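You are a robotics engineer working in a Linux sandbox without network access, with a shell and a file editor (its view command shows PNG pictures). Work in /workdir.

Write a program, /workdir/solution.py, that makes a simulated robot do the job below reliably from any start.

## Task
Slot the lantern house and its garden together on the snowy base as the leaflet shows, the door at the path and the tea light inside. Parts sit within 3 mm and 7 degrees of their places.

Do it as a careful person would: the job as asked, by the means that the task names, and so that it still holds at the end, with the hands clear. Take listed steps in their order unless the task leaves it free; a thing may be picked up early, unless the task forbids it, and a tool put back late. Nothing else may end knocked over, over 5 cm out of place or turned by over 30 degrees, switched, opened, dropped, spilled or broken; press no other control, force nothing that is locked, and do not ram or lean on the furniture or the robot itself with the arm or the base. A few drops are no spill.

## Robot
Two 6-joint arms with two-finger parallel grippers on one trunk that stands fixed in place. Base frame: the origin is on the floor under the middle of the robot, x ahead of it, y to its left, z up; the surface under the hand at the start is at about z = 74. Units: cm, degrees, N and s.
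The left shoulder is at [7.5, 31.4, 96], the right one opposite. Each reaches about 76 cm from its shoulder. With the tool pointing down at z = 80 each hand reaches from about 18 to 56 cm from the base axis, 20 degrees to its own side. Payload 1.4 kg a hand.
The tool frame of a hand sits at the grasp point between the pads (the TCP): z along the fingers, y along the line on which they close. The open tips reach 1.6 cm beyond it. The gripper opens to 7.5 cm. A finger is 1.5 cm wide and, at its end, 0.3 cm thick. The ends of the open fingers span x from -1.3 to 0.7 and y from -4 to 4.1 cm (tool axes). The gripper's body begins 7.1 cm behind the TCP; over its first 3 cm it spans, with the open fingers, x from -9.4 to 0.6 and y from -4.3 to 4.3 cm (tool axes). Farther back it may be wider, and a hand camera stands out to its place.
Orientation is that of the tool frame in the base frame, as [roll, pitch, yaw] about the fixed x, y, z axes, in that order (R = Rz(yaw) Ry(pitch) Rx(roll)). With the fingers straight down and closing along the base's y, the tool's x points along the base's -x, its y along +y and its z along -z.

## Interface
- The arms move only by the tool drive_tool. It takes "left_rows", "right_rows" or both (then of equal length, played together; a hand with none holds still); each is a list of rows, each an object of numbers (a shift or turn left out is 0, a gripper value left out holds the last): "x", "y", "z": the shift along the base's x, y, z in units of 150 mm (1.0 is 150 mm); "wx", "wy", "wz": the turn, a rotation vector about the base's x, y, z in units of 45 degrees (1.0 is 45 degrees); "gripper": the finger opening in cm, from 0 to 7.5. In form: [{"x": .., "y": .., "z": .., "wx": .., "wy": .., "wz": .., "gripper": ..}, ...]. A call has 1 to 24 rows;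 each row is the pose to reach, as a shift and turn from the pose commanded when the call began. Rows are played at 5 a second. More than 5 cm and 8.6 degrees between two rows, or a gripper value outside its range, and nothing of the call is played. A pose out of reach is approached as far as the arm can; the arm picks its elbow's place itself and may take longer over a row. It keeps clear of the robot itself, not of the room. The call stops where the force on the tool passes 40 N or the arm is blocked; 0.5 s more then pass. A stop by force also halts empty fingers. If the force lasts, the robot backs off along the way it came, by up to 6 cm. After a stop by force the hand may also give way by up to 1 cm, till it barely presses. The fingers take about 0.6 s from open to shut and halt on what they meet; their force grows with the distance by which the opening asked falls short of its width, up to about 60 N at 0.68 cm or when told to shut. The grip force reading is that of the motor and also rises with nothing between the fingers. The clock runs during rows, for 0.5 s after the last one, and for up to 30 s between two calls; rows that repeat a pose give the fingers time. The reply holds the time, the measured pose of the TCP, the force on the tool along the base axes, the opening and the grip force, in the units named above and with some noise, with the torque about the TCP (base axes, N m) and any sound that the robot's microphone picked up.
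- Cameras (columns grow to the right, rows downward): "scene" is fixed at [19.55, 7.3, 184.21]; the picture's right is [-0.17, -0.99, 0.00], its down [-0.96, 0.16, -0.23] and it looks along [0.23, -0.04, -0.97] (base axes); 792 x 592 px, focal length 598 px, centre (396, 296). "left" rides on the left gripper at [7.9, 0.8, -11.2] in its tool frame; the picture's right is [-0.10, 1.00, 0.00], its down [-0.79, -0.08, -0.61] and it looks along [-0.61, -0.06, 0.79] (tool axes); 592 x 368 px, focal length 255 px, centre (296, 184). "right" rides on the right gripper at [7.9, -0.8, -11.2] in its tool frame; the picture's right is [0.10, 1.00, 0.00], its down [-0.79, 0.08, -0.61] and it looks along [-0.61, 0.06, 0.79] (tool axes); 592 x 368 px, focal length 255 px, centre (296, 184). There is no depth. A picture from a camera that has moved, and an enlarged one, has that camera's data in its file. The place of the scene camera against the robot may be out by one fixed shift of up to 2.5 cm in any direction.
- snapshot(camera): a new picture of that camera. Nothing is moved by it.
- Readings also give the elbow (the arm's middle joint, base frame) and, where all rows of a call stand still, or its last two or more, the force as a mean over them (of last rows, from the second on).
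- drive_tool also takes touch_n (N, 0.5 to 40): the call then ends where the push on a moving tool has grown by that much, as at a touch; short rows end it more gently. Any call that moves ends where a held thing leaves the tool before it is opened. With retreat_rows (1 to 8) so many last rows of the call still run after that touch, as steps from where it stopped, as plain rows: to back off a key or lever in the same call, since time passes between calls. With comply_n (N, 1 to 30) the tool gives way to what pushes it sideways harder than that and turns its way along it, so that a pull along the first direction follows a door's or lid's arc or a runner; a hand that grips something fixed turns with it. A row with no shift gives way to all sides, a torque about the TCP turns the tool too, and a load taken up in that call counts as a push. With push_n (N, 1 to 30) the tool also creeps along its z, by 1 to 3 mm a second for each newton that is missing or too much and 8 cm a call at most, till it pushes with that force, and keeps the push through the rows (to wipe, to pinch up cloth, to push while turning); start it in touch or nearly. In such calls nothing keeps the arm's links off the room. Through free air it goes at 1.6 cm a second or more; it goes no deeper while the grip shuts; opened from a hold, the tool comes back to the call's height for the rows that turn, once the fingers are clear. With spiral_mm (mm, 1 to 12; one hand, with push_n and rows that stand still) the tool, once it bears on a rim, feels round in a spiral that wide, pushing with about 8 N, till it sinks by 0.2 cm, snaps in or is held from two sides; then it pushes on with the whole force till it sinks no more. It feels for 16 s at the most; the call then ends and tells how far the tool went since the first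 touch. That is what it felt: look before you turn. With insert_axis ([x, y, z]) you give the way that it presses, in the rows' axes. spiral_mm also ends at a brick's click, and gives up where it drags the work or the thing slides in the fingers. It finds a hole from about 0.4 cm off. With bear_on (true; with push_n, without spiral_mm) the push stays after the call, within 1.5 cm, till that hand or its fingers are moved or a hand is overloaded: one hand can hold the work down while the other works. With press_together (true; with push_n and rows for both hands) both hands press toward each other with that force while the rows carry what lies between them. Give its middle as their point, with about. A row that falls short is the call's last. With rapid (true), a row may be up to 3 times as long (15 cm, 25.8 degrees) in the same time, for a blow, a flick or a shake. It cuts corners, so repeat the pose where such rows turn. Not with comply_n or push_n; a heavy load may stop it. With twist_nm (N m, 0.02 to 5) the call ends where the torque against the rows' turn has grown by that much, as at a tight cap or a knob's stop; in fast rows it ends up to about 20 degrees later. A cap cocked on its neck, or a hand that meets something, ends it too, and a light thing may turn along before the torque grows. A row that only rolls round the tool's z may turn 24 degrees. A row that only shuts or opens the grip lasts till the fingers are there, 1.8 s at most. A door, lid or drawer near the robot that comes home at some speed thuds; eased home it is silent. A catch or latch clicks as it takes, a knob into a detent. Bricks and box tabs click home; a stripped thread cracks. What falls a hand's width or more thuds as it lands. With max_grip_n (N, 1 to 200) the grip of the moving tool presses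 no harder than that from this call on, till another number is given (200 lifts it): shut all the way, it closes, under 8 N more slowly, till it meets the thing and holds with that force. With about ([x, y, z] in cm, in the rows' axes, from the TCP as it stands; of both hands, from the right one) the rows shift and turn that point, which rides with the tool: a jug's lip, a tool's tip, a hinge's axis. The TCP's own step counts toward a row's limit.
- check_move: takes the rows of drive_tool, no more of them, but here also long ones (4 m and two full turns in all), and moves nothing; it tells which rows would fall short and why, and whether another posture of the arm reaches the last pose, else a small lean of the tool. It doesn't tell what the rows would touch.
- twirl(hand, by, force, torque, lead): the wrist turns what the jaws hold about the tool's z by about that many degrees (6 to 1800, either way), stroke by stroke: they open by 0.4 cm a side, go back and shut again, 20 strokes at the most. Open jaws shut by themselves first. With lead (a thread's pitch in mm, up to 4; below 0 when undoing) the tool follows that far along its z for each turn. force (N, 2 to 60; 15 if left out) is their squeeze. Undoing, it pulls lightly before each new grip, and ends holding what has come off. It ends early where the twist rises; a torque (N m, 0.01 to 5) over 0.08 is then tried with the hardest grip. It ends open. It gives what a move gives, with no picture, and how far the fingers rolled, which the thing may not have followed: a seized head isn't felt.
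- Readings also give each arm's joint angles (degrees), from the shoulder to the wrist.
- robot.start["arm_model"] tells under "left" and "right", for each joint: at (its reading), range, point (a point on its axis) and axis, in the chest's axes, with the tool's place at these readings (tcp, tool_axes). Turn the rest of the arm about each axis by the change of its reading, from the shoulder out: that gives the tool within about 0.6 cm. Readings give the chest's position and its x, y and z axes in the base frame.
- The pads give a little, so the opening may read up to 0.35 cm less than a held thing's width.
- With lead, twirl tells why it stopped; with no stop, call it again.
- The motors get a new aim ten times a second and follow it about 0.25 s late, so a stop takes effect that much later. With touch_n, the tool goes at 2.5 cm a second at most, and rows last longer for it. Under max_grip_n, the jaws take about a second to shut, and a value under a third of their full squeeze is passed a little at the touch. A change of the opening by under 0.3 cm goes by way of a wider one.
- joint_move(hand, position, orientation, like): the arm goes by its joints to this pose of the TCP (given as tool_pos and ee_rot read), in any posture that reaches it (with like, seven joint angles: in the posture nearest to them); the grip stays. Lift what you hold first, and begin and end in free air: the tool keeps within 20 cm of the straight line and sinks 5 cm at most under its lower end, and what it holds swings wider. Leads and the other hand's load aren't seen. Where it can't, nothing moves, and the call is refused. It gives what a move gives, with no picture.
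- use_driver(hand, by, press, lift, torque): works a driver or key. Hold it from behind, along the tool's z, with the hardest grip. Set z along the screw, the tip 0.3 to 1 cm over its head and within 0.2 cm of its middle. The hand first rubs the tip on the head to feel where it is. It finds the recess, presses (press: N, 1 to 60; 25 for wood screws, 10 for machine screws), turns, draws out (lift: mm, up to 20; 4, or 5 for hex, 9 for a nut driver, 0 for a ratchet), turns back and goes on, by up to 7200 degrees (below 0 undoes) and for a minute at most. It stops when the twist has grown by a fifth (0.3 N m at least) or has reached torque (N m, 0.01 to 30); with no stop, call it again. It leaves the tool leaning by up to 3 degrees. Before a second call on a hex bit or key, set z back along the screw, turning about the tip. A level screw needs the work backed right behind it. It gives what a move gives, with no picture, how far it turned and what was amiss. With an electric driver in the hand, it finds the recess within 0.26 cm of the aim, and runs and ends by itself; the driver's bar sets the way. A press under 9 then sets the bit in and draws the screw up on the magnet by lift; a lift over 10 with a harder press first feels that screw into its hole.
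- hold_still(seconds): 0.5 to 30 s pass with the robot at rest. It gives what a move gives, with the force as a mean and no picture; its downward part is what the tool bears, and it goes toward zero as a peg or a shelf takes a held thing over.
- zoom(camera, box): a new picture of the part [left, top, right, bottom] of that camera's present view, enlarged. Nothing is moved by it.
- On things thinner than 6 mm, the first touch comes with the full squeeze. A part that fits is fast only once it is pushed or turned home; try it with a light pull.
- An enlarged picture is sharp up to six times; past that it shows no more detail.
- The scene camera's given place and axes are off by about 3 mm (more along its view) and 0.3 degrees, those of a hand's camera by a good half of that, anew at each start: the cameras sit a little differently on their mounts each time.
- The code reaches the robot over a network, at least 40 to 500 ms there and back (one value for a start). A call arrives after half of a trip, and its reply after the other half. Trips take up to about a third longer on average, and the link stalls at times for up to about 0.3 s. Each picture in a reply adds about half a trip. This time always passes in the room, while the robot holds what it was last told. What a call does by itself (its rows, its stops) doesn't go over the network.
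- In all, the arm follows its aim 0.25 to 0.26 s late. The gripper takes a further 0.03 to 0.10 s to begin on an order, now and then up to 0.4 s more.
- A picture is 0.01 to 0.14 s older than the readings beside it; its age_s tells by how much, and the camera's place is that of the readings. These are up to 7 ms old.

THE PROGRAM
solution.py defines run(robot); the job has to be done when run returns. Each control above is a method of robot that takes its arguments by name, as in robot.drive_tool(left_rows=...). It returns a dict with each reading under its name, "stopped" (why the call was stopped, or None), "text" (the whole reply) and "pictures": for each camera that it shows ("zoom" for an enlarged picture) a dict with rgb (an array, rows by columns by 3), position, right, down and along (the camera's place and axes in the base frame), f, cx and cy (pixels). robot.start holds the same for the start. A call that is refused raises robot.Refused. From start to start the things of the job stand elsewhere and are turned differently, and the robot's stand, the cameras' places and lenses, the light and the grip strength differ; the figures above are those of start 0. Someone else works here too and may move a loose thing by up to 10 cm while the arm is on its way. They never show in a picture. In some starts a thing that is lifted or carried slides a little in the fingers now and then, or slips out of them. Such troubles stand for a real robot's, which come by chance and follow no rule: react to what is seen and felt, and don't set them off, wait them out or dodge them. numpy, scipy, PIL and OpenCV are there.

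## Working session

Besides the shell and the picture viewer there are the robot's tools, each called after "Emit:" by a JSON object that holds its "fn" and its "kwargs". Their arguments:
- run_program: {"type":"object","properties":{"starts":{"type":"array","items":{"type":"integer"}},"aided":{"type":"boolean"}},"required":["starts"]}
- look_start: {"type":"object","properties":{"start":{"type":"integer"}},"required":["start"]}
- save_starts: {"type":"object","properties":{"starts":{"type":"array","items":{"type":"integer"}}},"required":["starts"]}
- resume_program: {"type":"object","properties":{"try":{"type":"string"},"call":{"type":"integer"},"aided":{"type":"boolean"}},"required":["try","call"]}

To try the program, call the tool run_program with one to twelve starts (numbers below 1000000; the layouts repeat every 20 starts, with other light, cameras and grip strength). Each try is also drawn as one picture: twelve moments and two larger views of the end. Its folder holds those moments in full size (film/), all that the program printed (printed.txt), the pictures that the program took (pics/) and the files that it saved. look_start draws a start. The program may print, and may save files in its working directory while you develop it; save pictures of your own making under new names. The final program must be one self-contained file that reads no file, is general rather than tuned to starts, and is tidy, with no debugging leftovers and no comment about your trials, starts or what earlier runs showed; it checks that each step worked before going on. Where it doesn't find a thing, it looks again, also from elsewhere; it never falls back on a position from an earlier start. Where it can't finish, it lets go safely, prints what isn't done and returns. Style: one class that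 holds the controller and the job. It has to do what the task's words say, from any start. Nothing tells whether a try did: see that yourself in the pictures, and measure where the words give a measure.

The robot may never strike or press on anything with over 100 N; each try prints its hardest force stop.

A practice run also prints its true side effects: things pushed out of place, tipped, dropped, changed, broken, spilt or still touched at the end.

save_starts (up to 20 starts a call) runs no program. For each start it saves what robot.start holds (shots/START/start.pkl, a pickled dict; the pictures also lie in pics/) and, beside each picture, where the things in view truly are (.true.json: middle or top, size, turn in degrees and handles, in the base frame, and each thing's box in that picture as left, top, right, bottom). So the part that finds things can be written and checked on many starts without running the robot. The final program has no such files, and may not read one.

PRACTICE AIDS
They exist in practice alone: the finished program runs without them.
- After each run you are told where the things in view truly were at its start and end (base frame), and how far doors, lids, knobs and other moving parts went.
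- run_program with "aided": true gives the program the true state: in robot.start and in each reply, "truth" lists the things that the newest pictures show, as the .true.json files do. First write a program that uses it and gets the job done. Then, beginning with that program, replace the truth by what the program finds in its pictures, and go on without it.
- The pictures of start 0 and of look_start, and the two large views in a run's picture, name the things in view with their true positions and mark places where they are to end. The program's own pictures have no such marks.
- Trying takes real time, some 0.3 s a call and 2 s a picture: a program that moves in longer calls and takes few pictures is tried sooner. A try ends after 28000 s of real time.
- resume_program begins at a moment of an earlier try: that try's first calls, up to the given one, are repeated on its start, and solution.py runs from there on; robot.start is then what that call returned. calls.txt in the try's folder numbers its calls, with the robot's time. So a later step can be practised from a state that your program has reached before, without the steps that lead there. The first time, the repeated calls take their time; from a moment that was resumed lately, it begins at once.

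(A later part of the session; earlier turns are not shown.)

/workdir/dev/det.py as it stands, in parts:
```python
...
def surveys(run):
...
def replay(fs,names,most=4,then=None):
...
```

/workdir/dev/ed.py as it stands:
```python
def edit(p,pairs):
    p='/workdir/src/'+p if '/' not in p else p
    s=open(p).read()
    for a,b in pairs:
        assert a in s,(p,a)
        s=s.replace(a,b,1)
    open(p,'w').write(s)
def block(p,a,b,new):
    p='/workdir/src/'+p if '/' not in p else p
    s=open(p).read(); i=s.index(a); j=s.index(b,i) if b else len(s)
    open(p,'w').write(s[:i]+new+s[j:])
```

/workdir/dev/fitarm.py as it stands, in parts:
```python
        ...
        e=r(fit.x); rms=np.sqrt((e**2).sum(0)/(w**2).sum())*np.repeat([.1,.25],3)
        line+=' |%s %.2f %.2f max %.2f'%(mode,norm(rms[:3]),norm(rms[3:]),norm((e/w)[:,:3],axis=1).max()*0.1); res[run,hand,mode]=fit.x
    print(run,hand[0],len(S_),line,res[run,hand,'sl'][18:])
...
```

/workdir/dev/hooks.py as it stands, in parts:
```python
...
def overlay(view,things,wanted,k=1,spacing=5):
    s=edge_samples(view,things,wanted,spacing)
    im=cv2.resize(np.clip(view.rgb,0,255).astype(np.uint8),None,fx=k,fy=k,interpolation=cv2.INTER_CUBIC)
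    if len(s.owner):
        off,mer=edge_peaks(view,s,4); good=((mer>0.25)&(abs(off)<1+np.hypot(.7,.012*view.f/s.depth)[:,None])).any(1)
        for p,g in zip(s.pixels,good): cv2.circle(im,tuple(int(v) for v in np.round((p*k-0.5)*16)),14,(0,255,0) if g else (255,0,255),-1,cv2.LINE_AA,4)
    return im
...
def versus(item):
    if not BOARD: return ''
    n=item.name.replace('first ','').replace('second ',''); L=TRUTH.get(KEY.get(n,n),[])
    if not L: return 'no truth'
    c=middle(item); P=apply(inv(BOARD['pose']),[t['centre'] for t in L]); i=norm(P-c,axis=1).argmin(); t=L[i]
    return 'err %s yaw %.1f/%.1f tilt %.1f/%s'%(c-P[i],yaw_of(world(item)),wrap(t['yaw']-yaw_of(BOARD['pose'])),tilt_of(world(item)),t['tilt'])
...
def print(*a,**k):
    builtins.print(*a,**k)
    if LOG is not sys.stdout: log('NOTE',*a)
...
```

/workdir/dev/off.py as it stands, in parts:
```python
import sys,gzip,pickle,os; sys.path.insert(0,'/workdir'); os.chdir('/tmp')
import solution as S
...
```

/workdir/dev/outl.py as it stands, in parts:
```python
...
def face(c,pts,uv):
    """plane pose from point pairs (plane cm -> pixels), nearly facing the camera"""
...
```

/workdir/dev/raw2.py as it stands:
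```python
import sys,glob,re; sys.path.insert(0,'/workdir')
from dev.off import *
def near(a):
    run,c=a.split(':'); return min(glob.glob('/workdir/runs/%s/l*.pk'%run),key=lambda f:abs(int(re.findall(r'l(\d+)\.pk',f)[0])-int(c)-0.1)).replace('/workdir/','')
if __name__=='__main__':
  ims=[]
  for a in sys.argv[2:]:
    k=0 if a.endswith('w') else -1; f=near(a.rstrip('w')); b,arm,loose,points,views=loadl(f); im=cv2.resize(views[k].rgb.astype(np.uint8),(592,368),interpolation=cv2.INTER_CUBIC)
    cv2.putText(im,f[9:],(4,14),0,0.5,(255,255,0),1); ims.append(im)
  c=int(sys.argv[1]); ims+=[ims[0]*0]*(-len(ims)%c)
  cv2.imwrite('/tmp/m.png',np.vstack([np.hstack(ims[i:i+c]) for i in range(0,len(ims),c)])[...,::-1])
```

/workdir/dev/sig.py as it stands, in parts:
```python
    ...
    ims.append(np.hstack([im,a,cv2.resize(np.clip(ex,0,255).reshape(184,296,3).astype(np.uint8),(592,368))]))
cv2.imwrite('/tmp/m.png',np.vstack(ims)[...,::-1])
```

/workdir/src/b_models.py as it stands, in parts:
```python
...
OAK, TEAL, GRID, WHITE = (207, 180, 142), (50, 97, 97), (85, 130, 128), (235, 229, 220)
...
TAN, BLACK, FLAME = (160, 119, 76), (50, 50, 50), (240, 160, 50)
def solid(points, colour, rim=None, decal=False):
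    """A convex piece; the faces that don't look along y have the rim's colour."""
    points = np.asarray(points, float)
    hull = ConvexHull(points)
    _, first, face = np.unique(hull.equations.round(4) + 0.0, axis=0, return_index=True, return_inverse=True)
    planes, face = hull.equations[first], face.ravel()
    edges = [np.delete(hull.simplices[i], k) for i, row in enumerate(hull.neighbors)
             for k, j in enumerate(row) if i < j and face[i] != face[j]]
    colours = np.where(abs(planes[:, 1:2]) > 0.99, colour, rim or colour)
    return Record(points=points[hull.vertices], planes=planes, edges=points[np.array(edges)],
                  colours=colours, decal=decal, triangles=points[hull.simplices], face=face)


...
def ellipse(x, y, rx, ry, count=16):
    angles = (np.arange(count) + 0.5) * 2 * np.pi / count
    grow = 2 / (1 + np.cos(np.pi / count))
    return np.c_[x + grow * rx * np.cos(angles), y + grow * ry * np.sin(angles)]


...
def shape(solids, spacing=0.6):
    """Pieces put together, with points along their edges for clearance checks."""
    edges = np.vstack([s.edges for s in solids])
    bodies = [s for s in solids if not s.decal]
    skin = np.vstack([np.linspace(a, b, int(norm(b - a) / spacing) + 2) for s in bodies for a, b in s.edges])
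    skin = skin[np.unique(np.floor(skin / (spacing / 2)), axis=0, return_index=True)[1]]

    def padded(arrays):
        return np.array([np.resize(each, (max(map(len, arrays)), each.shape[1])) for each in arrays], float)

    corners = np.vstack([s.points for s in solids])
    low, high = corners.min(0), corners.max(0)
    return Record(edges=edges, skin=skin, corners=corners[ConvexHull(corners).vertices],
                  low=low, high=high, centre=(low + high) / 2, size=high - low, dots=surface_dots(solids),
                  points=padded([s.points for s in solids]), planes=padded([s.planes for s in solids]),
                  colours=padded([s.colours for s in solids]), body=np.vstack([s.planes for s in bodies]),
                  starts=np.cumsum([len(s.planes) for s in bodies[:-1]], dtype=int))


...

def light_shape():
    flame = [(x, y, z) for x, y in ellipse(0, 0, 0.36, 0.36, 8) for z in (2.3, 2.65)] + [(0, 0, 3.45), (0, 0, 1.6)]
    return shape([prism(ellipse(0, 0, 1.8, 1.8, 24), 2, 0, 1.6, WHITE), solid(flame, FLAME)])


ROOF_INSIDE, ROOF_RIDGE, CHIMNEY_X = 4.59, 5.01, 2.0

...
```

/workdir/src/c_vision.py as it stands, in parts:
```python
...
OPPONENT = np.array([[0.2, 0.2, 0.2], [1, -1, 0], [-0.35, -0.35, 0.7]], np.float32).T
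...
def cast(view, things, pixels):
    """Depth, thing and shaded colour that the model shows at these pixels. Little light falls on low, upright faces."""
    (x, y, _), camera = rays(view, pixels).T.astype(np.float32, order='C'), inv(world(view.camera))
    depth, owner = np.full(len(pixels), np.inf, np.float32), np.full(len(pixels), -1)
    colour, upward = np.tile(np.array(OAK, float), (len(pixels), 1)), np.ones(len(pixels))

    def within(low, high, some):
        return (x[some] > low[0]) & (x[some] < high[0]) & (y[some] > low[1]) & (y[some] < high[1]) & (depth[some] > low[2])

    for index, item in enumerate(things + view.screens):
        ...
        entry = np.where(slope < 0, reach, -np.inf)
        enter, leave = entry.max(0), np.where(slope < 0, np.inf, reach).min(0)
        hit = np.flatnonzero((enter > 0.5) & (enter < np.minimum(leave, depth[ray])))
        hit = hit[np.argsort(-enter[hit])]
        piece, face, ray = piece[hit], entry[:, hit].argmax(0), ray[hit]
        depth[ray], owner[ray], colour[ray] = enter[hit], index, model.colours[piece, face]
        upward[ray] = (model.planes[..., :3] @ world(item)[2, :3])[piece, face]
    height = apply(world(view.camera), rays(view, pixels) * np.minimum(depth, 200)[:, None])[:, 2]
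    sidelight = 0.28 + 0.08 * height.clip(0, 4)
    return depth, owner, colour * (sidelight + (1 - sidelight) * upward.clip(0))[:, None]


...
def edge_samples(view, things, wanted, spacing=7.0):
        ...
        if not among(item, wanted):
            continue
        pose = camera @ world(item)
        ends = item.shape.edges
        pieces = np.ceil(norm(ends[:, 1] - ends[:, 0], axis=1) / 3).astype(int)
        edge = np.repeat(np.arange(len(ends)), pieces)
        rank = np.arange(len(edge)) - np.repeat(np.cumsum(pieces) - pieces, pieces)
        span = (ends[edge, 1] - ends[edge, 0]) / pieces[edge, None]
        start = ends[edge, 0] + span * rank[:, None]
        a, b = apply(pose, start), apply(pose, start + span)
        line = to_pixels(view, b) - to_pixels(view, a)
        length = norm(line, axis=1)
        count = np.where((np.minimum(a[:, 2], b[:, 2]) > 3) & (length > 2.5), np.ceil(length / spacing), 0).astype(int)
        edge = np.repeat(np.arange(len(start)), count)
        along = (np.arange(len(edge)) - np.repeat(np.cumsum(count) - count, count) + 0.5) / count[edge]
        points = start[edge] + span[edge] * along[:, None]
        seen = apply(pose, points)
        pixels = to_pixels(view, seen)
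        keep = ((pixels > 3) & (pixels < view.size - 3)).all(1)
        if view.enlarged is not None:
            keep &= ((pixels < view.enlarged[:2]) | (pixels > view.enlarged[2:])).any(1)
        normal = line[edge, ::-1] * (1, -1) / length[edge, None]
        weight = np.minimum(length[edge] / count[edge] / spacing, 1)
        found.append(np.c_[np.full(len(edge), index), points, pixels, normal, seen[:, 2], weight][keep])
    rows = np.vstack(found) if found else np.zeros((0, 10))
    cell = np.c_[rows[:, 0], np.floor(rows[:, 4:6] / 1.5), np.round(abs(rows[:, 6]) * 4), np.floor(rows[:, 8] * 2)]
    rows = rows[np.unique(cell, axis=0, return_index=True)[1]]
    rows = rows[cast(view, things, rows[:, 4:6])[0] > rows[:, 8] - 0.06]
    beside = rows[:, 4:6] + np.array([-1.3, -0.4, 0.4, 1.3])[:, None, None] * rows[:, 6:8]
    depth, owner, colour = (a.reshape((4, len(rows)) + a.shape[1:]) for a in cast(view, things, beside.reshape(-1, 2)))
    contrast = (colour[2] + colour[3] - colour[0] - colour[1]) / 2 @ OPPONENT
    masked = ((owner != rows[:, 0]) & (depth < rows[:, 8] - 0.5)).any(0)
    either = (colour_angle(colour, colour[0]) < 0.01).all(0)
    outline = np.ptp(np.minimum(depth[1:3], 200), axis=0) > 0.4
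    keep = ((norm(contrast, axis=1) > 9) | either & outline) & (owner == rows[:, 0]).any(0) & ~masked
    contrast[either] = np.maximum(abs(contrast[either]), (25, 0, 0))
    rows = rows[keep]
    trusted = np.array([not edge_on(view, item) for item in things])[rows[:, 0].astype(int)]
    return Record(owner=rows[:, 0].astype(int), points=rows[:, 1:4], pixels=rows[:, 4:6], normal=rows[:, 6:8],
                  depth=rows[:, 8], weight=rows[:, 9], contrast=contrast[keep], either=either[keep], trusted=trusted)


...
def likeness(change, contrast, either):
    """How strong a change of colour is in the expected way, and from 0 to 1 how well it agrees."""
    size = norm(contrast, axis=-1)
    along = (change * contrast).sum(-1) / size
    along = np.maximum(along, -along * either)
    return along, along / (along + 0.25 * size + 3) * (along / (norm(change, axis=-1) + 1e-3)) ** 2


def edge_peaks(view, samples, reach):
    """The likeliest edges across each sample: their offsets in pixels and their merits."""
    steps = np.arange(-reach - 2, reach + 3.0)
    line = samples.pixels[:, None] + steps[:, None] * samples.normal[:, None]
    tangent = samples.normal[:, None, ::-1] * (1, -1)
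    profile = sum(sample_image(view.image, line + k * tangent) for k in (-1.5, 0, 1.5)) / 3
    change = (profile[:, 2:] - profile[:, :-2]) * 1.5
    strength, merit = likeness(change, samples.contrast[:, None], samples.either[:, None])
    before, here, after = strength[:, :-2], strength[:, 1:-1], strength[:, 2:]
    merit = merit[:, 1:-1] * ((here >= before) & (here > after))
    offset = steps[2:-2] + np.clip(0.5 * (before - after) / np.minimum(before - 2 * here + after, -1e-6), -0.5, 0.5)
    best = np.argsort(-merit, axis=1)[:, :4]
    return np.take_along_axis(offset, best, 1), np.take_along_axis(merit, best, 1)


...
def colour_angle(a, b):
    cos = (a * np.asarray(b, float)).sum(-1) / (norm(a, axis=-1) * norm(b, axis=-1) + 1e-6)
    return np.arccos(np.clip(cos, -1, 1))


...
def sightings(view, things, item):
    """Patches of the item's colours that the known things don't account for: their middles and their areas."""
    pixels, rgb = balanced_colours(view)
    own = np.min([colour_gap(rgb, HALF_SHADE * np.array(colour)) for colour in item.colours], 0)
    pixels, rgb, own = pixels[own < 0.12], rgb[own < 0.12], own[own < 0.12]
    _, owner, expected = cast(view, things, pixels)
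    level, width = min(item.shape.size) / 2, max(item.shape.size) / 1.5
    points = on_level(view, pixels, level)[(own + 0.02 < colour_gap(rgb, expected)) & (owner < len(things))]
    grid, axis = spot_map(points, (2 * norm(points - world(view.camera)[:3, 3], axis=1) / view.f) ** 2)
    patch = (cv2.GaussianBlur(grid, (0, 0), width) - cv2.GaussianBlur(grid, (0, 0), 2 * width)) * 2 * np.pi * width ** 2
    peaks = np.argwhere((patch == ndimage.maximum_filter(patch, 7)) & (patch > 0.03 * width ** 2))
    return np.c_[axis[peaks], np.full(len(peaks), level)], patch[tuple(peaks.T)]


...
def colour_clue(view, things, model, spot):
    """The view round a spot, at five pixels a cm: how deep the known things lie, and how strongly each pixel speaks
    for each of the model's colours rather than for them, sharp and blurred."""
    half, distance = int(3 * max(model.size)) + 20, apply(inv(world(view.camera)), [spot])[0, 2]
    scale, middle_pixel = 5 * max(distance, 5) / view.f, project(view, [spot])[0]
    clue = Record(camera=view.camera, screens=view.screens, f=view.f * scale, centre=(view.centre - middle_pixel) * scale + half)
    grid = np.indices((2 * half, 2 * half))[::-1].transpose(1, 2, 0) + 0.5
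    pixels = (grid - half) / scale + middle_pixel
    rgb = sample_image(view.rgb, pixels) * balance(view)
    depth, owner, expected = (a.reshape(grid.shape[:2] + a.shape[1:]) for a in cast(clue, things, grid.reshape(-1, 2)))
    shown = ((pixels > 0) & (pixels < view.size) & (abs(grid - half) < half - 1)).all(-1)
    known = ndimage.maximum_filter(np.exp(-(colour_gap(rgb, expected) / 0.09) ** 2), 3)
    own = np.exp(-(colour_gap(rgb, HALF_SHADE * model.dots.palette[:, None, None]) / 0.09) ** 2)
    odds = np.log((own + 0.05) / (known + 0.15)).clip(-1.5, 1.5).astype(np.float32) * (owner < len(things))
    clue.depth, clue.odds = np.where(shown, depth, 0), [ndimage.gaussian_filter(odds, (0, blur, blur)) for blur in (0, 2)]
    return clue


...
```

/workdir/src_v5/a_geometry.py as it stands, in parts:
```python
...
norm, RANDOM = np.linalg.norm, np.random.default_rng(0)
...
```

```bash
cd /workdir && cat dev/off.py | head -50; cat > dev/tl.py <<'E'
"""show tea light recognitions near the truth: overlay + odds"""
import sys; sys.path.insert(0,'/workdir')
from dev.det import *
ims=[]
_r=S.recognise
def rec(views,clues,things,item,poses,rise,rock):
    r=_r(views,clues,things,item,poses,rise,rock)
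    v=S.versus(item)
    e=np.array(re.findall(r'-?\d+\.\d*',v)[:3],float)
    if norm(e[:2])<2 and len(ims)<9:
        im=S.overlay(views[-1],things+[item],[item],1,5); im=cv2.resize(im,(444,276))
        o=clues[-1].odds[0]; tone=int(np.argmax(item.shape.dots.palette.sum(1)))
        od=cv2.applyColorMap(((o[tone]+1.5)/3*255).astype(np.uint8),cv2.COLORMAP_JET)[...,::-1]
        ims.append(np.hstack([im,cv2.resize(od,(276,276),interpolation=cv2.INTER_NEAREST)]))
        cv2.putText(ims[-1],'%.2f %.2f'%(item.share,r),(4,14),0,0.5,(255,255,0),1)
    return r
S.recognise=rec
for run in sys.argv[2:]:
    why,fs=surveys(run)[0]
    replay(fs,[sys.argv[1]],5)
ims+=[ims[0]*0]*(-len(ims)%2)
cv2.imwrite('/tmp/m.png',np.vstack([np.hstack(ims[i:i+2]) for i in range(0,len(ims),2)])[...,::-1])
E
export OMP_NUM_THREADS=1; python3 dev/tl.py "tea light" 026_start80 026_start81 026_start74 2>&1 | grep -v "^ *[0-9]* c0 *look" | tail -5
```

```text
import sys,gzip,pickle,os; sys.path.insert(0,'/workdir'); os.chdir('/tmp')
import solution as S
from solution import *
class Fake: n=0
S.TAP=Fake(); S.SAVE=False; S.LOG=sys.stdout
def load(f):
    d,vs,tr=pickle.load(gzip.open('/workdir/'+f)); b=Builder.__new__(Builder); vars(b).update(d); S.B=b; S.TRUTH.clear(); S.TRUTH.update(tr)
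    views=[make_view(dict(rgb=v.rgb,f=v.f,cx=v.centre[0],cy=v.centre[1]),v.camera) for v in vs]
    return b,views
def armof(b,views): return [a for a in b.arms if a.camera is views[0].camera][0]
def loadl(f):
    """state before a look, plus its views"""
    d,hand,loose,points,reply,read,vs,tr,board=read_look('/workdir/'+f)
    b=unpack(d,None,reply); S.B=b; S.TRUTH.clear(); S.TRUTH.update(tr); S.BOARD.update(board)
    arm=[a for a in b.arms if a.hand==hand][0]; arm.read=read; b.update_arms()
    views=[make_view(dict(rgb=cv2.imdecode(v['rgb'],1),f=v['f'],cx=v['cx'],cy=v['cy']),arm.camera) for v in vs]
    return b,arm,[b.parts[n] for n in loose],points,views
def show(b,views,out,k=1.5,want=None):
    th=b.things(); want=want or [t for t in th if t is not b.trunk and 'hand' not in t.name]
    cv2.imwrite(out,np.hstack([overlay(v,th,want,k) for v in views])[...,::-1])
  80 c0   recognise tea light 2 [15.97 24.72  1.82] 0.54/214 sure 0.48 err [-0.53  0.02  0.52] yaw 6.0/-100.0 tilt 19.8/20 0.4s
  86 c0   recognise tea light 4 [16.71 24.69  1.06] 0.62/210 sure 0.59 err [ 0.21 -0.01 -0.24] yaw -46.9/-100.0 tilt 18.9/20 2.5s
  87 c0   recognise tea light 2 [ 10.25 -17.98   2.21] 0.04/51 sure -0.01 err [ -6.25 -42.68   0.91] yaw -0.3/-100.0 tilt 34.4/20 0.2s
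  91 c0   recognise tea light 4 [  4.28 -10.8    3.94] 0.37/161 sure 0.31 err [-12.22 -35.5    2.64] yaw -42.1/-100.0 tilt 36.6/20 1.1s
   NOT FOUND ['tea light']
```

View /tmp/m.png

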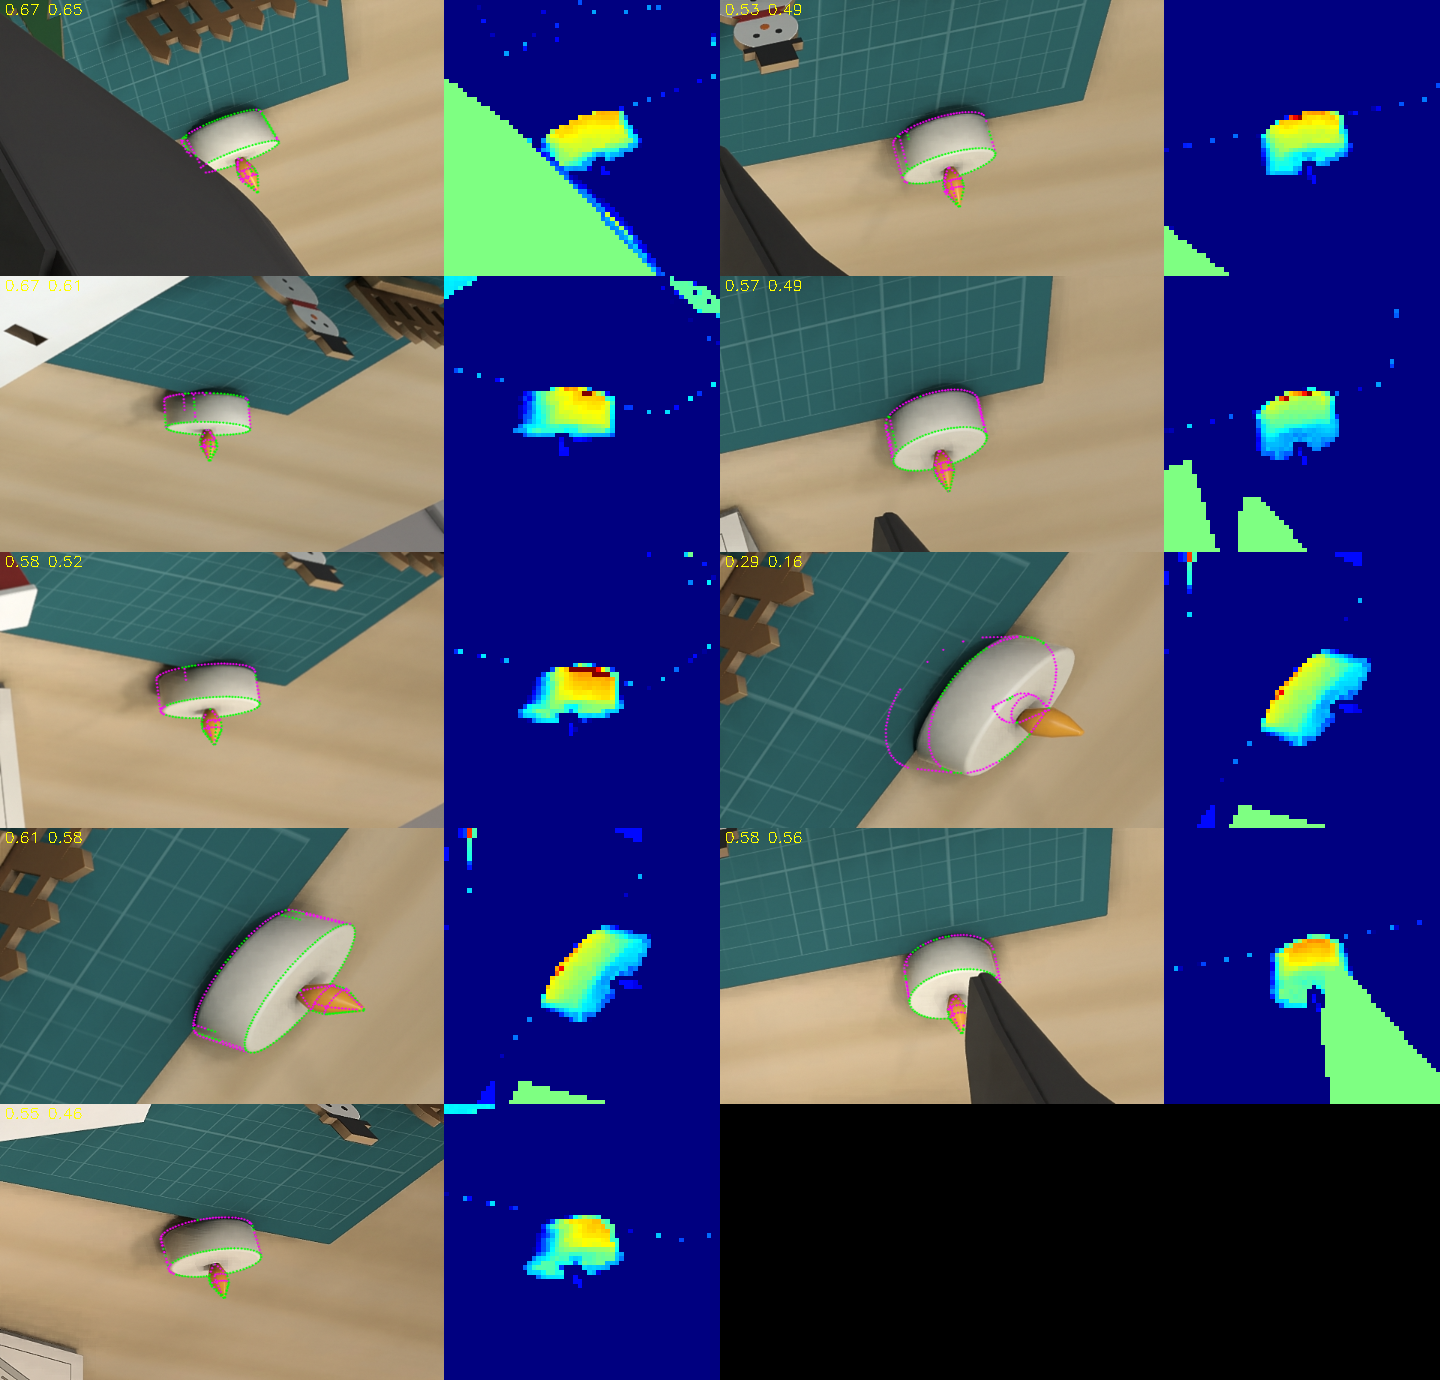

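```bash
cd /workdir && python3 - <<'E'
import cv2,glob,json,numpy as np
import os
fs=sorted(glob.glob('runs/026_start81/pics/*_zoom.png'))
print([os.path.basename(f)[:3] for f in fs[:45]])
E
grep -n "recognise tea" runs/026_start81/log.txt | sed -n 13,14p | cut -c1-150; grep -n "tea light" runs/023_start60/log.txt | head -20 | cut -c1-170
```

```text
['007', '011', '017', '018', '019', '021', '022', '023', '024', '029', '031', '032', '034', '035', '036', '041', '043', '044', '049', '050', '052', '057', '058', '060', '066', '068', '069', '075', '076', '078', '083', '084', '086', '091', '092', '093', '098', '099', '100', '100', '100', '100', '101', '101', '101']
42: 126 c45   recognise tea light 2 [15.73 26.68  1.71] 0.55/256 sure 0.50 err [-0.31 -0.08  0.31] yaw -4.5/117.8 tilt 25.2/26 0.4s
43: 132 c45   recognise tea light 4 [15.97 26.69  1.48] 0.59/286 sure 0.57 err [-0.07 -0.07  0.08] yaw -80.6/117.8 tilt 25.0/26 2.5s
9:  85 c16   recognise tea light 1 [14.53 25.12  1.55] 0.33/94 err [-1.47 -0.18  0.15] yaw 4.0/-38.0 tilt 1.7/29 1.6s
10:  88 c17   recognise tea light 1 [43.13 27.8   0.8 ] 0.13/75 err [27.13  2.5  -0.6 ] yaw -20.1/-38.0 tilt 14.7/29 1.2s
11:  91 c18   recognise tea light 1 [6.72 1.19 4.49] 0.33/97 err [ -9.28 -24.11   3.09] yaw -13.4/-38.0 tilt 9.6/29 1.5s
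18: 130 c24   recognise tea light 1 [14.74 49.49  0.98] 0.09/66 err [-1.26 24.19 -0.42] yaw -7.4/-38.0 tilt 15.5/29 1.0s
19: 133 c25   recognise tea light 1 [ 21.35 -26.75   0.86] 0.33/46 err [  5.35 -52.05  -0.54] yaw -4.2/-38.0 tilt 17.5/29 1.4s
20: 137 c26   recognise tea light 1 [ 6.89 -1.39  4.18] 0.38/65 err [ -9.11 -26.69   2.78] yaw 7.5/-38.0 tilt 4.6/29 1.8s
25: 156 c30   recognise tea light 1 [14.55 24.82  1.89] 0.30/121 err [-1.45 -0.48  0.49] yaw -2.1/-38.0 tilt 2.1/29 2.1s
26: 159 c31   recognise tea light 1 [ 22.13 -27.92   0.81] 0.13/77 err [  6.13 -53.22  -0.59] yaw -8.4/-38.0 tilt 10.1/29 1.6s
27: 163 c32   recognise tea light 1 [7.36 0.97 3.87] 0.46/125 err [ -8.64 -24.33   2.47] yaw -5.9/-38.0 tilt 5.7/29 2.2s
32: 181 c36   recognise tea light 1 [15.68 24.73  1.71] 0.72/108 err [-0.32 -0.57  0.31] yaw -5.5/-38.0 tilt 27.3/29 2.3s
33: 181 c36   released tea light [ 1.21 25.14 -2.03 -3.24 27.14  6.41] 0.72/108 not seated
47: 366 c61 STEP tea light base left 5.7 [  0.33  -0.09   1.09  -7.85 -59.64 -13.6 ] w 3.6
49: 395 c67        tea light 0.62/209 [ 0.57  0.5  -0.11 -1.18 -0.56  3.  ] err [ 0.16 -0.08 -0.06] yaw -2.1/-38.0 tilt 26.8/28
51: 414 c71        tea light 0.56/234 [ 0.01 -0.04  0.05 -0.37 -0.73 -0.02] err [ 0.18 -0.11 -0.02] yaw -2.1/-38.0 tilt 26.1/28
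54: 433 c74        tea light 0.57/231 [ 0.    0.01 -0.   -0.01 -0.05 -0.25] err [ 0.18 -0.1  -0.02] yaw -2.4/-38.0 tilt 26.1/28
57: 454 c77        tea light 0.52/232 [ 0.   -0.    0.    0.   -0.04 -0.11] err [ 0.18 -0.1  -0.02] yaw -2.5/-38.0 tilt 26.0/28
60: 464 c80        tea light 0.56/229 [ 0.02 -0.01 -0.01 -0.09  0.01 -0.22] err [ 0.2  -0.11 -0.04] yaw -2.7/-38.0 tilt 26.0/28
64: 479 c84        tea light 0.23/146 [-0.04  0.02  0.01 -0.66  1.25 -0.41] err [ 0.2  -0.06 -0.03] yaw -3.3/-38.0 tilt 27.3/28
69: 513 c92        tea light 0.69/66 [-0.47  0.1   0.45  1.34 -1.87  0.19] err [-0.25 -0.04 -0.02] yaw 15.6/-18.0 tilt 0.5/0
72: 533 c97        tea light 0.44/140 [-0.2   0.04  0.09  0.02  0.51 -0.32] err [-0.51  0.03  0.01] yaw 15.4/-18.0 tilt 1.8/2
```

```bash
cd /workdir && python3 dev/raw2.py 3 023_start60:67 023_start60:74 023_start60:92 023_start60:97 023_start60:84 023_start61:70 && python3 - <<'E'
import cv2,numpy as np
a=cv2.imread('/tmp/m.png'); b=cv2.imread('/workdir/runs/026_start81/pics/060_zoom.png'); print(a.shape,b.shape)
E
```

```text
(736, 1776, 3) (368, 592, 3)
```

View /tmp/m.png

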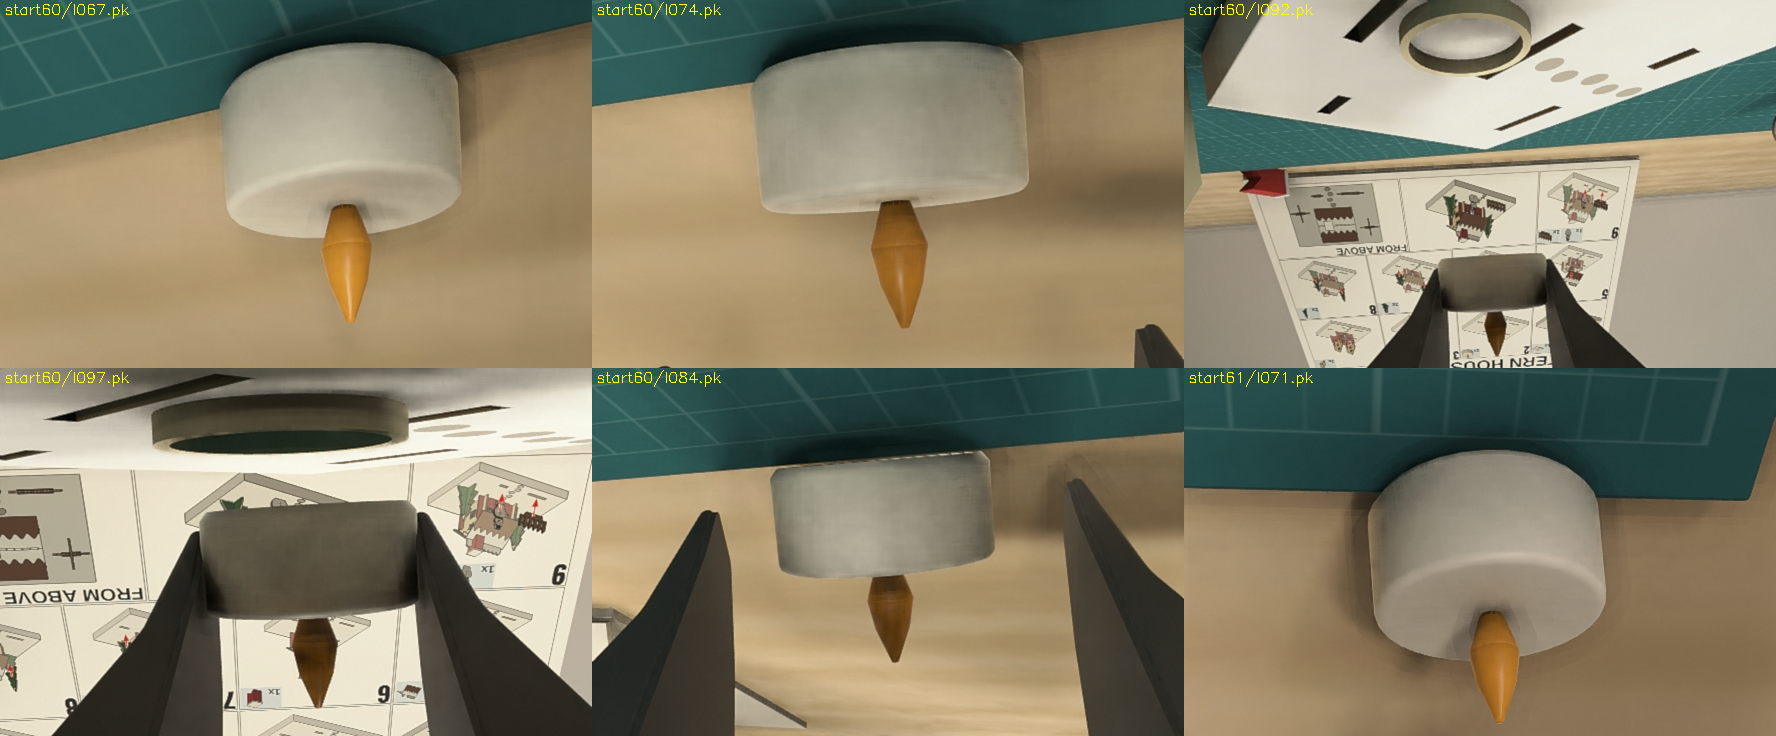

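```bash
cd /workdir && cp -r src src_v6 && cat dev/reg.sh dev/reg.py dev/regcmp.py && cat dev/ed.py && cat dev/make.sh
```

```text
export OMP_NUM_THREADS=1; cd /workdir; python3 dev/reg.py 0 $1 2>&1 | tail -5 & python3 dev/reg.py 1 $1 2>&1 | tail -5; wait
"""redo saved looks; print shares and errors"""
import sys,glob,re,time; sys.path.insert(0,'/workdir')
from dev.off import *
from collections import defaultdict
S.LOG=open('/dev/null','w'); part=int(sys.argv[1])
rng=np.random.default_rng(1); out={}
fs=[f for r in ['023_start%d'%i for i in range(60,72)] for f in rng.choice(sorted(glob.glob('/workdir/runs/%s/l*.pk'%r)),14,replace=False)]
for f in fs[part::2]:
    b,arm,loose,points,views=loadl(f.replace('/workdir/',''))
    it=iter(views); b.picture=lambda a:next(it); b.close_up=lambda *a:next(it)
    try: r=S._look(b,arm,loose,points)
    except StopIteration: continue
    out[f]=dict(ok=r is not None,board=b.board.share,hand=arm.tool.pose,items={i.name:(i.share,i.amount,world(i),S.versus(i)) for i in loose if i.amount>15})
pickle.dump(out,open('/tmp/reg_%s_%d.pk'%(sys.argv[2],part),'wb'))
import pickle,sys,re,numpy as np
from collections import defaultdict
L=lambda t:{k:v for p in (0,1) for k,v in pickle.load(open('/tmp/reg_%s_%d.pk'%(t,p),'rb')).items()}
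A,B=L(sys.argv[1]),L(sys.argv[2]); K=[k for k in A if k in B]
print(len(K),'ok',sum(A[k]['ok'] for k in K),sum(B[k]['ok'] for k in K),'board %.3f %.3f'%tuple(np.mean([D[k]['board'] for k in K]) for D in (A,B)))
d=np.array([np.linalg.norm((A[k]['hand']-B[k]['hand'])[:3,3]) for k in K]); print('hand diff',np.percentile(d,[50,90,99,100]).round(3))
T=defaultdict(list)
def err(s):
    m=re.search(r'err \[(.*?)\]',s); return np.linalg.norm(np.array(m[1].split(),float)[:2]) if m else np.nan
for k in K:
    for n,a in A[k]['items'].items():
        if n in B[k]['items']:
            b=B[k]['items'][n]; T[n.replace('first ','').replace('second ','')].append((a[0],b[0],err(a[3]),err(b[3]),np.linalg.norm((a[2]-b[2])[:3,3])))
            if abs(a[0]-b[0])>0.25 or T[n.replace('first ','').replace('second ','')][-1][4]>0.25: print('  ',k[14:],n,'%.2f/%d %.2f/%d'%(*a[:2],*b[:2]),a[3][:26],b[3][:26])
for n,v in T.items():
    v=np.array(v); print('%-14s'%n,len(v),'share',v[:,:2].mean(0).round(3),'err',np.nanmedian(v[:,2:4],0).round(3),'diff max %.2f'%v[:,4].max())
def edit(p,pairs):
    p='/workdir/src/'+p if '/' not in p else p
    s=open(p).read()
    for a,b in pairs:
        assert a in s,(p,a)
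        s=s.replace(a,b,1)
    open(p,'w').write(s)
def block(p,a,b,new):
    p='/workdir/src/'+p if '/' not in p else p
    s=open(p).read(); i=s.index(a); j=s.index(b,i) if b else len(s)
    open(p,'w').write(s[:i]+new+s[j:])
#!/bin/bash
cd /workdir; cat src/[a-g]_*.py dev/hooks.py $1 > solution.py; python3 -m pyflakes solution.py 2>/dev/null | head; python3 -c "import ast;ast.parse(open('solution.py').read())"
```

```bash
cd /workdir && python3 - <<'E'
from dev.ed import *
edit('b_models.py',[
('''    edges = [np.delete(hull.simplices[i], k) for i, row in enumerate(hull.neighbors)
             for k, j in enumerate(row) if i < j and face[i] != face[j]]
''','''    edges, bends = zip(*[(np.delete(hull.simplices[i], k), planes[face[i], :3] @ planes[face[j], :3])
                         for i, row in enumerate(hull.neighbors) for k, j in enumerate(row) if i < j and face[i] != face[j]])
'''),
('''edges=points[np.array(edges)],
                  colours=colours,''','''edges=points[np.array(edges)], sharp=np.less(bends, 0.6),
                  colours=colours,'''),
('''    return Record(edges=edges, skin=skin, corners=corners[ConvexHull(corners).vertices],
''','''    return Record(edges=edges, sharp=np.concatenate([s.sharp for s in solids]),
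                  skin=skin, corners=corners[ConvexHull(corners).vertices],
''')])
block('b_models.py','def light_shape():','ROOF_INSIDE, ROOF','''def lathed(profile, count, colour):
    """A round piece with these radii at these heights."""
    return solid([(x, y, z) for radius, z in profile for x, y in ellipse(0, 0, radius, radius, count)], colour)


def light_shape():
    return shape([lathed([(1.66, 0), (1.8, 0.16), (1.79, 1.58)], 24, WHITE),
                  lathed([(0.2, 1.58), (0.37, 2.25), (0.25, 2.85), (0.04, 3.45)], 8, FLAME)])


''')
edit('c_vision.py',[
('''        start = ends[edge, 0] + span * rank[:, None]
''','''        start, sharp = ends[edge, 0] + span * rank[:, None], item.shape.sharp[edge]
'''),
("seen[:, 2], weight][keep])","seen[:, 2], weight, sharp[edge]][keep])"),
("np.zeros((0, 10))","np.zeros((0, 11))"),
("keep = ((norm(contrast, axis=1) > 9) | either & outline) & (owner == rows[:, 0]).any(0) & ~masked",
 "distinct = (norm(contrast, axis=1) > 9) & ((rows[:, 10] > 0) | ~either)\n    keep = (distinct | either & outline) & (owner == rows[:, 0]).any(0) & ~masked")])
E
bash dev/make.sh; export OMP_NUM_THREADS=1; python3 dev/tl.py "tea light" 026_start80 026_start81 026_start74 2>&1 | grep "FOUND"; bash dev/reg.sh n2; python3 dev/regcmp.py new n2
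```

```text
   NOT FOUND ['tea light']
   NOT FOUND ['tea light']
   NOT FOUND ['tea light']
168 ok 168 168 board 0.899 0.899
hand diff [0.001 0.004 0.009 0.015]
   023_start60/l208.pk tea light 0.52/140 0.74/125 err [-0.53  0.04  0.06] ya err [-0.2   0.05  0.05] ya
   023_start60/l544.pk tea light 0.51/131 0.72/112 err [-0.48 -0.02  0.09] ya err [-0.13 -0.03  0.06] ya
   023_start60/l124.pk tea light 0.54/138 0.52/118 err [-0.48 -0.    0.04] ya err [0.02 0.   0.1 ] yaw 1
   023_start60/l303.pk tea light 0.54/140 0.77/125 err [-0.46  0.04  0.04] ya err [-0.17  0.04  0.02] ya
   023_start60/l579.pk tea light 0.65/129 0.69/125 err [-0.05 -0.05 -0.01] ya err [-0.32 -0.03 -0.03] ya
base           91 share [0.908 0.907] err [0.05 0.05] diff max 0.01
tea light      26 share [0.594 0.663] err [0.101 0.086] diff max 0.48
gable          45 share [0.635 0.637] err [0.06 0.06] diff max 0.09
door wall      31 share [0.778 0.779] err [0.054 0.054] diff max 0.01
window wall    28 share [0.744 0.747] err [0.041 0.041] diff max 0.01
roof           14 share [0.858 0.875] err [0.067 0.067] diff max 0.02
tabbed half    21 share [0.636 0.64 ] err [0.057 0.058] diff max 0.01
snowman        7 share [0.523 0.551] err [0.072 0.072] diff max 0.00
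chimney        12 share [0.861 0.862] err [0.06 0.06] diff max 0.01
pointed half   18 share [0.735 0.74 ] err [0.058 0.056] diff max 0.00
fence          7 share [0.543 0.565] err [0.05 0.05] diff max 0.00
```

View /tmp/m.png

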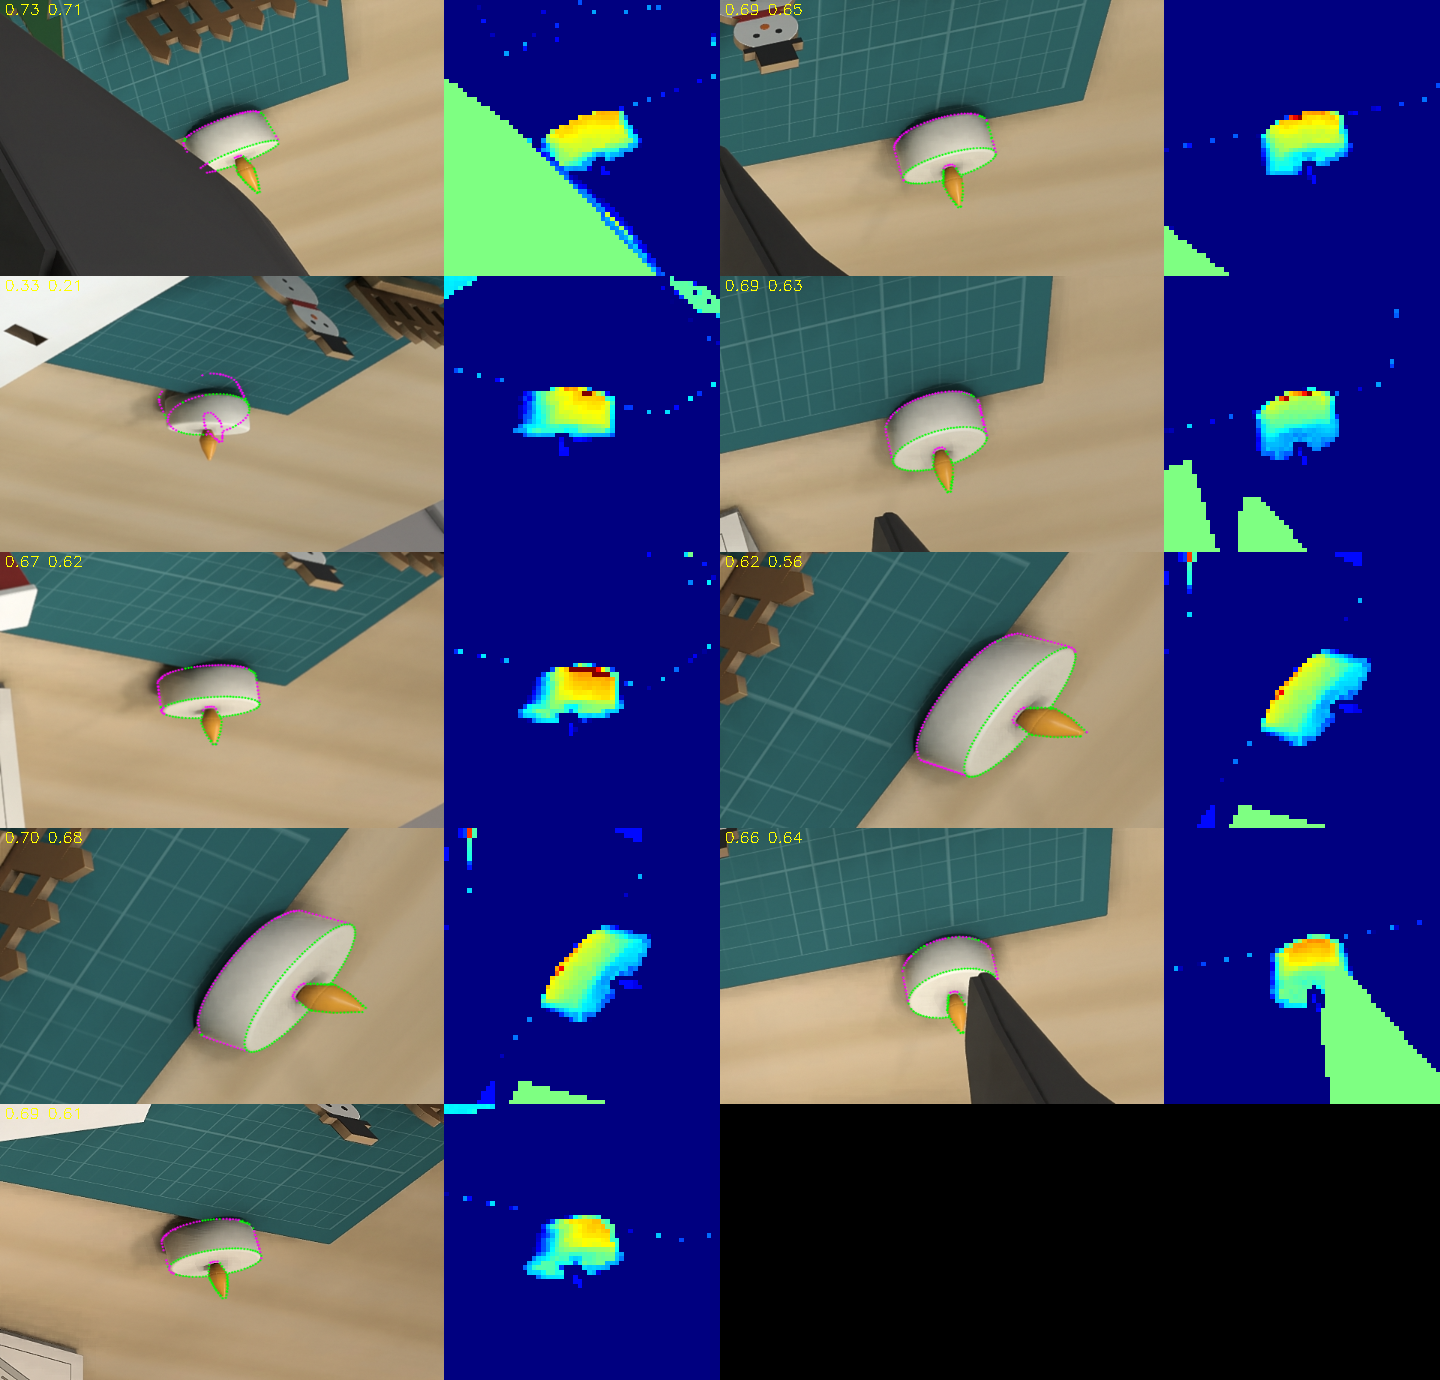

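```bash
cd /workdir && python3 - <<'E'
from dev.ed import *
edit('c_vision.py',[
('''    """Depth, thing and shaded colour that the model shows at these pixels. Little light falls on low, upright faces."""''',
 '''    """Depth, thing and colour that the model shows at these pixels: dim, as upright faces mostly are, and well lit."""'''),
('''    sidelight = 0.28 + 0.08 * height.clip(0, 4)
    return depth, owner, colour * (sidelight + (1 - sidelight) * upward.clip(0))[:, None]
''','''    return depth, owner, *[colour * (sidelight + (1 - sidelight) * upward.clip(0))[:, None]
                           for sidelight in (0.28 + 0.08 * height.clip(0, 4), 0.8)]
'''),
('''    depth, owner, colour = (a.reshape((4, len(rows)) + a.shape[1:]) for a in cast(view, things, beside.reshape(-1, 2)))
    contrast = (colour[2] + colour[3] - colour[0] - colour[1]) / 2 @ OPPONENT
''','''    depth, owner, dim, lit = (a.reshape((4, len(rows)) + a.shape[1:]) for a in cast(view, things, beside.reshape(-1, 2)))
    contrast, lit = ((colour[2] + colour[3] - colour[0] - colour[1]) / 2 @ OPPONENT for colour in (dim, lit))
'''),
("either = (colour_angle(colour, colour[0]) < 0.01).all(0)","either = (colour_angle(dim, dim[0]) < 0.01).all(0)"),
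('''    rows = rows[keep]
''','''    rows, lit = rows[keep], np.where(norm(lit, axis=1, keepdims=True) > 9, lit, contrast)
'''),
("contrast=contrast[keep], either=either[keep], trusted=trusted)","contrast=contrast[keep], lit=lit[keep], either=either[keep],\n                  trusted=trusted)"),
('''    strength, merit = likeness(change, samples.contrast[:, None], samples.either[:, None])
''','''    strength, merit = np.max([likeness(change, contrast[:, None], samples.either[:, None])
                              for contrast in (samples.contrast, samples.lit)], 0)
'''),
("_, owner, expected = cast(view, things, pixels)","_, owner, expected, _ = cast(view, things, pixels)"),
("depth, owner, expected = (a.reshape(grid","depth, owner, expected, _ = (a.reshape(grid"),
])
E
bash dev/make.sh; export OMP_NUM_THREADS=1; python3 dev/tl.py "tea light" 026_start80 026_start81 026_start74 2>&1 | grep -B1 "FOUND" | cut -c1-170; bash dev/reg.sh n3; python3 dev/regcmp.py n2 n3
```

```text
   3 c0   recognise tea light 2 [15.07 25.09  2.13] 0.85/92 sure 0.84 err [-0.93 -0.21  0.73] yaw 16.3/-38.0 tilt 27.2/29 0.3s
   FOUND start80/l013.pk tea light 1 err [-0.93 -0.21  0.73] yaw 16.3/-38.0 tilt 27.2/29
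--
  14 c0   recognise tea light 2 [15.76 26.62  1.84] 0.90/114 sure 0.84 err [-0.27 -0.14  0.44] yaw -8.5/117.8 tilt 25.1/26 0.3s
   FOUND start81/l032.pk tea light 3 err [-0.27 -0.14  0.44] yaw -8.5/117.8 tilt 25.1/26
--
  39 c0   recognise tea light 4 [16.43 24.7   1.36] 0.83/207 sure 0.79 err [-0.07  0.    0.06] yaw -119.2/-100.0 tilt 18.9/20 2.0s
   FOUND start74/l046.pk tea light 5 err [-0.07  0.    0.06] yaw -119.2/-100.0 tilt 18.9/20
168 ok 168 168 board 0.899 0.921
hand diff [0.006 0.015 0.038 0.079]
   023_start60/l341.pk tea light 0.53/125 0.70/115 err [-0.59  0.02  0.04] ya err [-0.09  0.02  0.01] ya
   023_start60/l189.pk tea light 0.53/136 0.71/123 err [-0.74 -0.03  0.04] ya err [-0.21 -0.04  0.02] ya
   023_start60/l235.pk tea light 0.89/36 0.31/18 err [-0.06 -0.04  0.  ] ya err [-0.53 -0.02  0.13] ya
   023_start68/l070.pk tea light 0.40/211 0.70/209 err [ 0.01 -0.01  0.04] ya err [-0.15 -0.02  0.18] ya
base           91 share [0.907 0.92 ] err [0.05 0.05] diff max 0.11
tea light      26 share [0.663 0.689] err [0.086 0.112] diff max 0.56
gable          45 share [0.637 0.662] err [0.06 0.06] diff max 0.18
door wall      31 share [0.779 0.804] err [0.054 0.054] diff max 0.02
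window wall    28 share [0.747 0.768] err [0.041 0.041] diff max 0.01
roof           14 share [0.875 0.901] err [0.067 0.066] diff max 0.05
tabbed half    21 share [0.64  0.674] err [0.058 0.064] diff max 0.01
snowman        7 share [0.551 0.642] err [0.072 0.072] diff max 0.04
chimney        12 share [0.862 0.882] err [0.06 0.06] diff max 0.03
pointed half   18 share [0.74  0.774] err [0.056 0.056] diff max 0.01
fence          7 share [0.565 0.615] err [0.05 0.05] diff max 0.02
```

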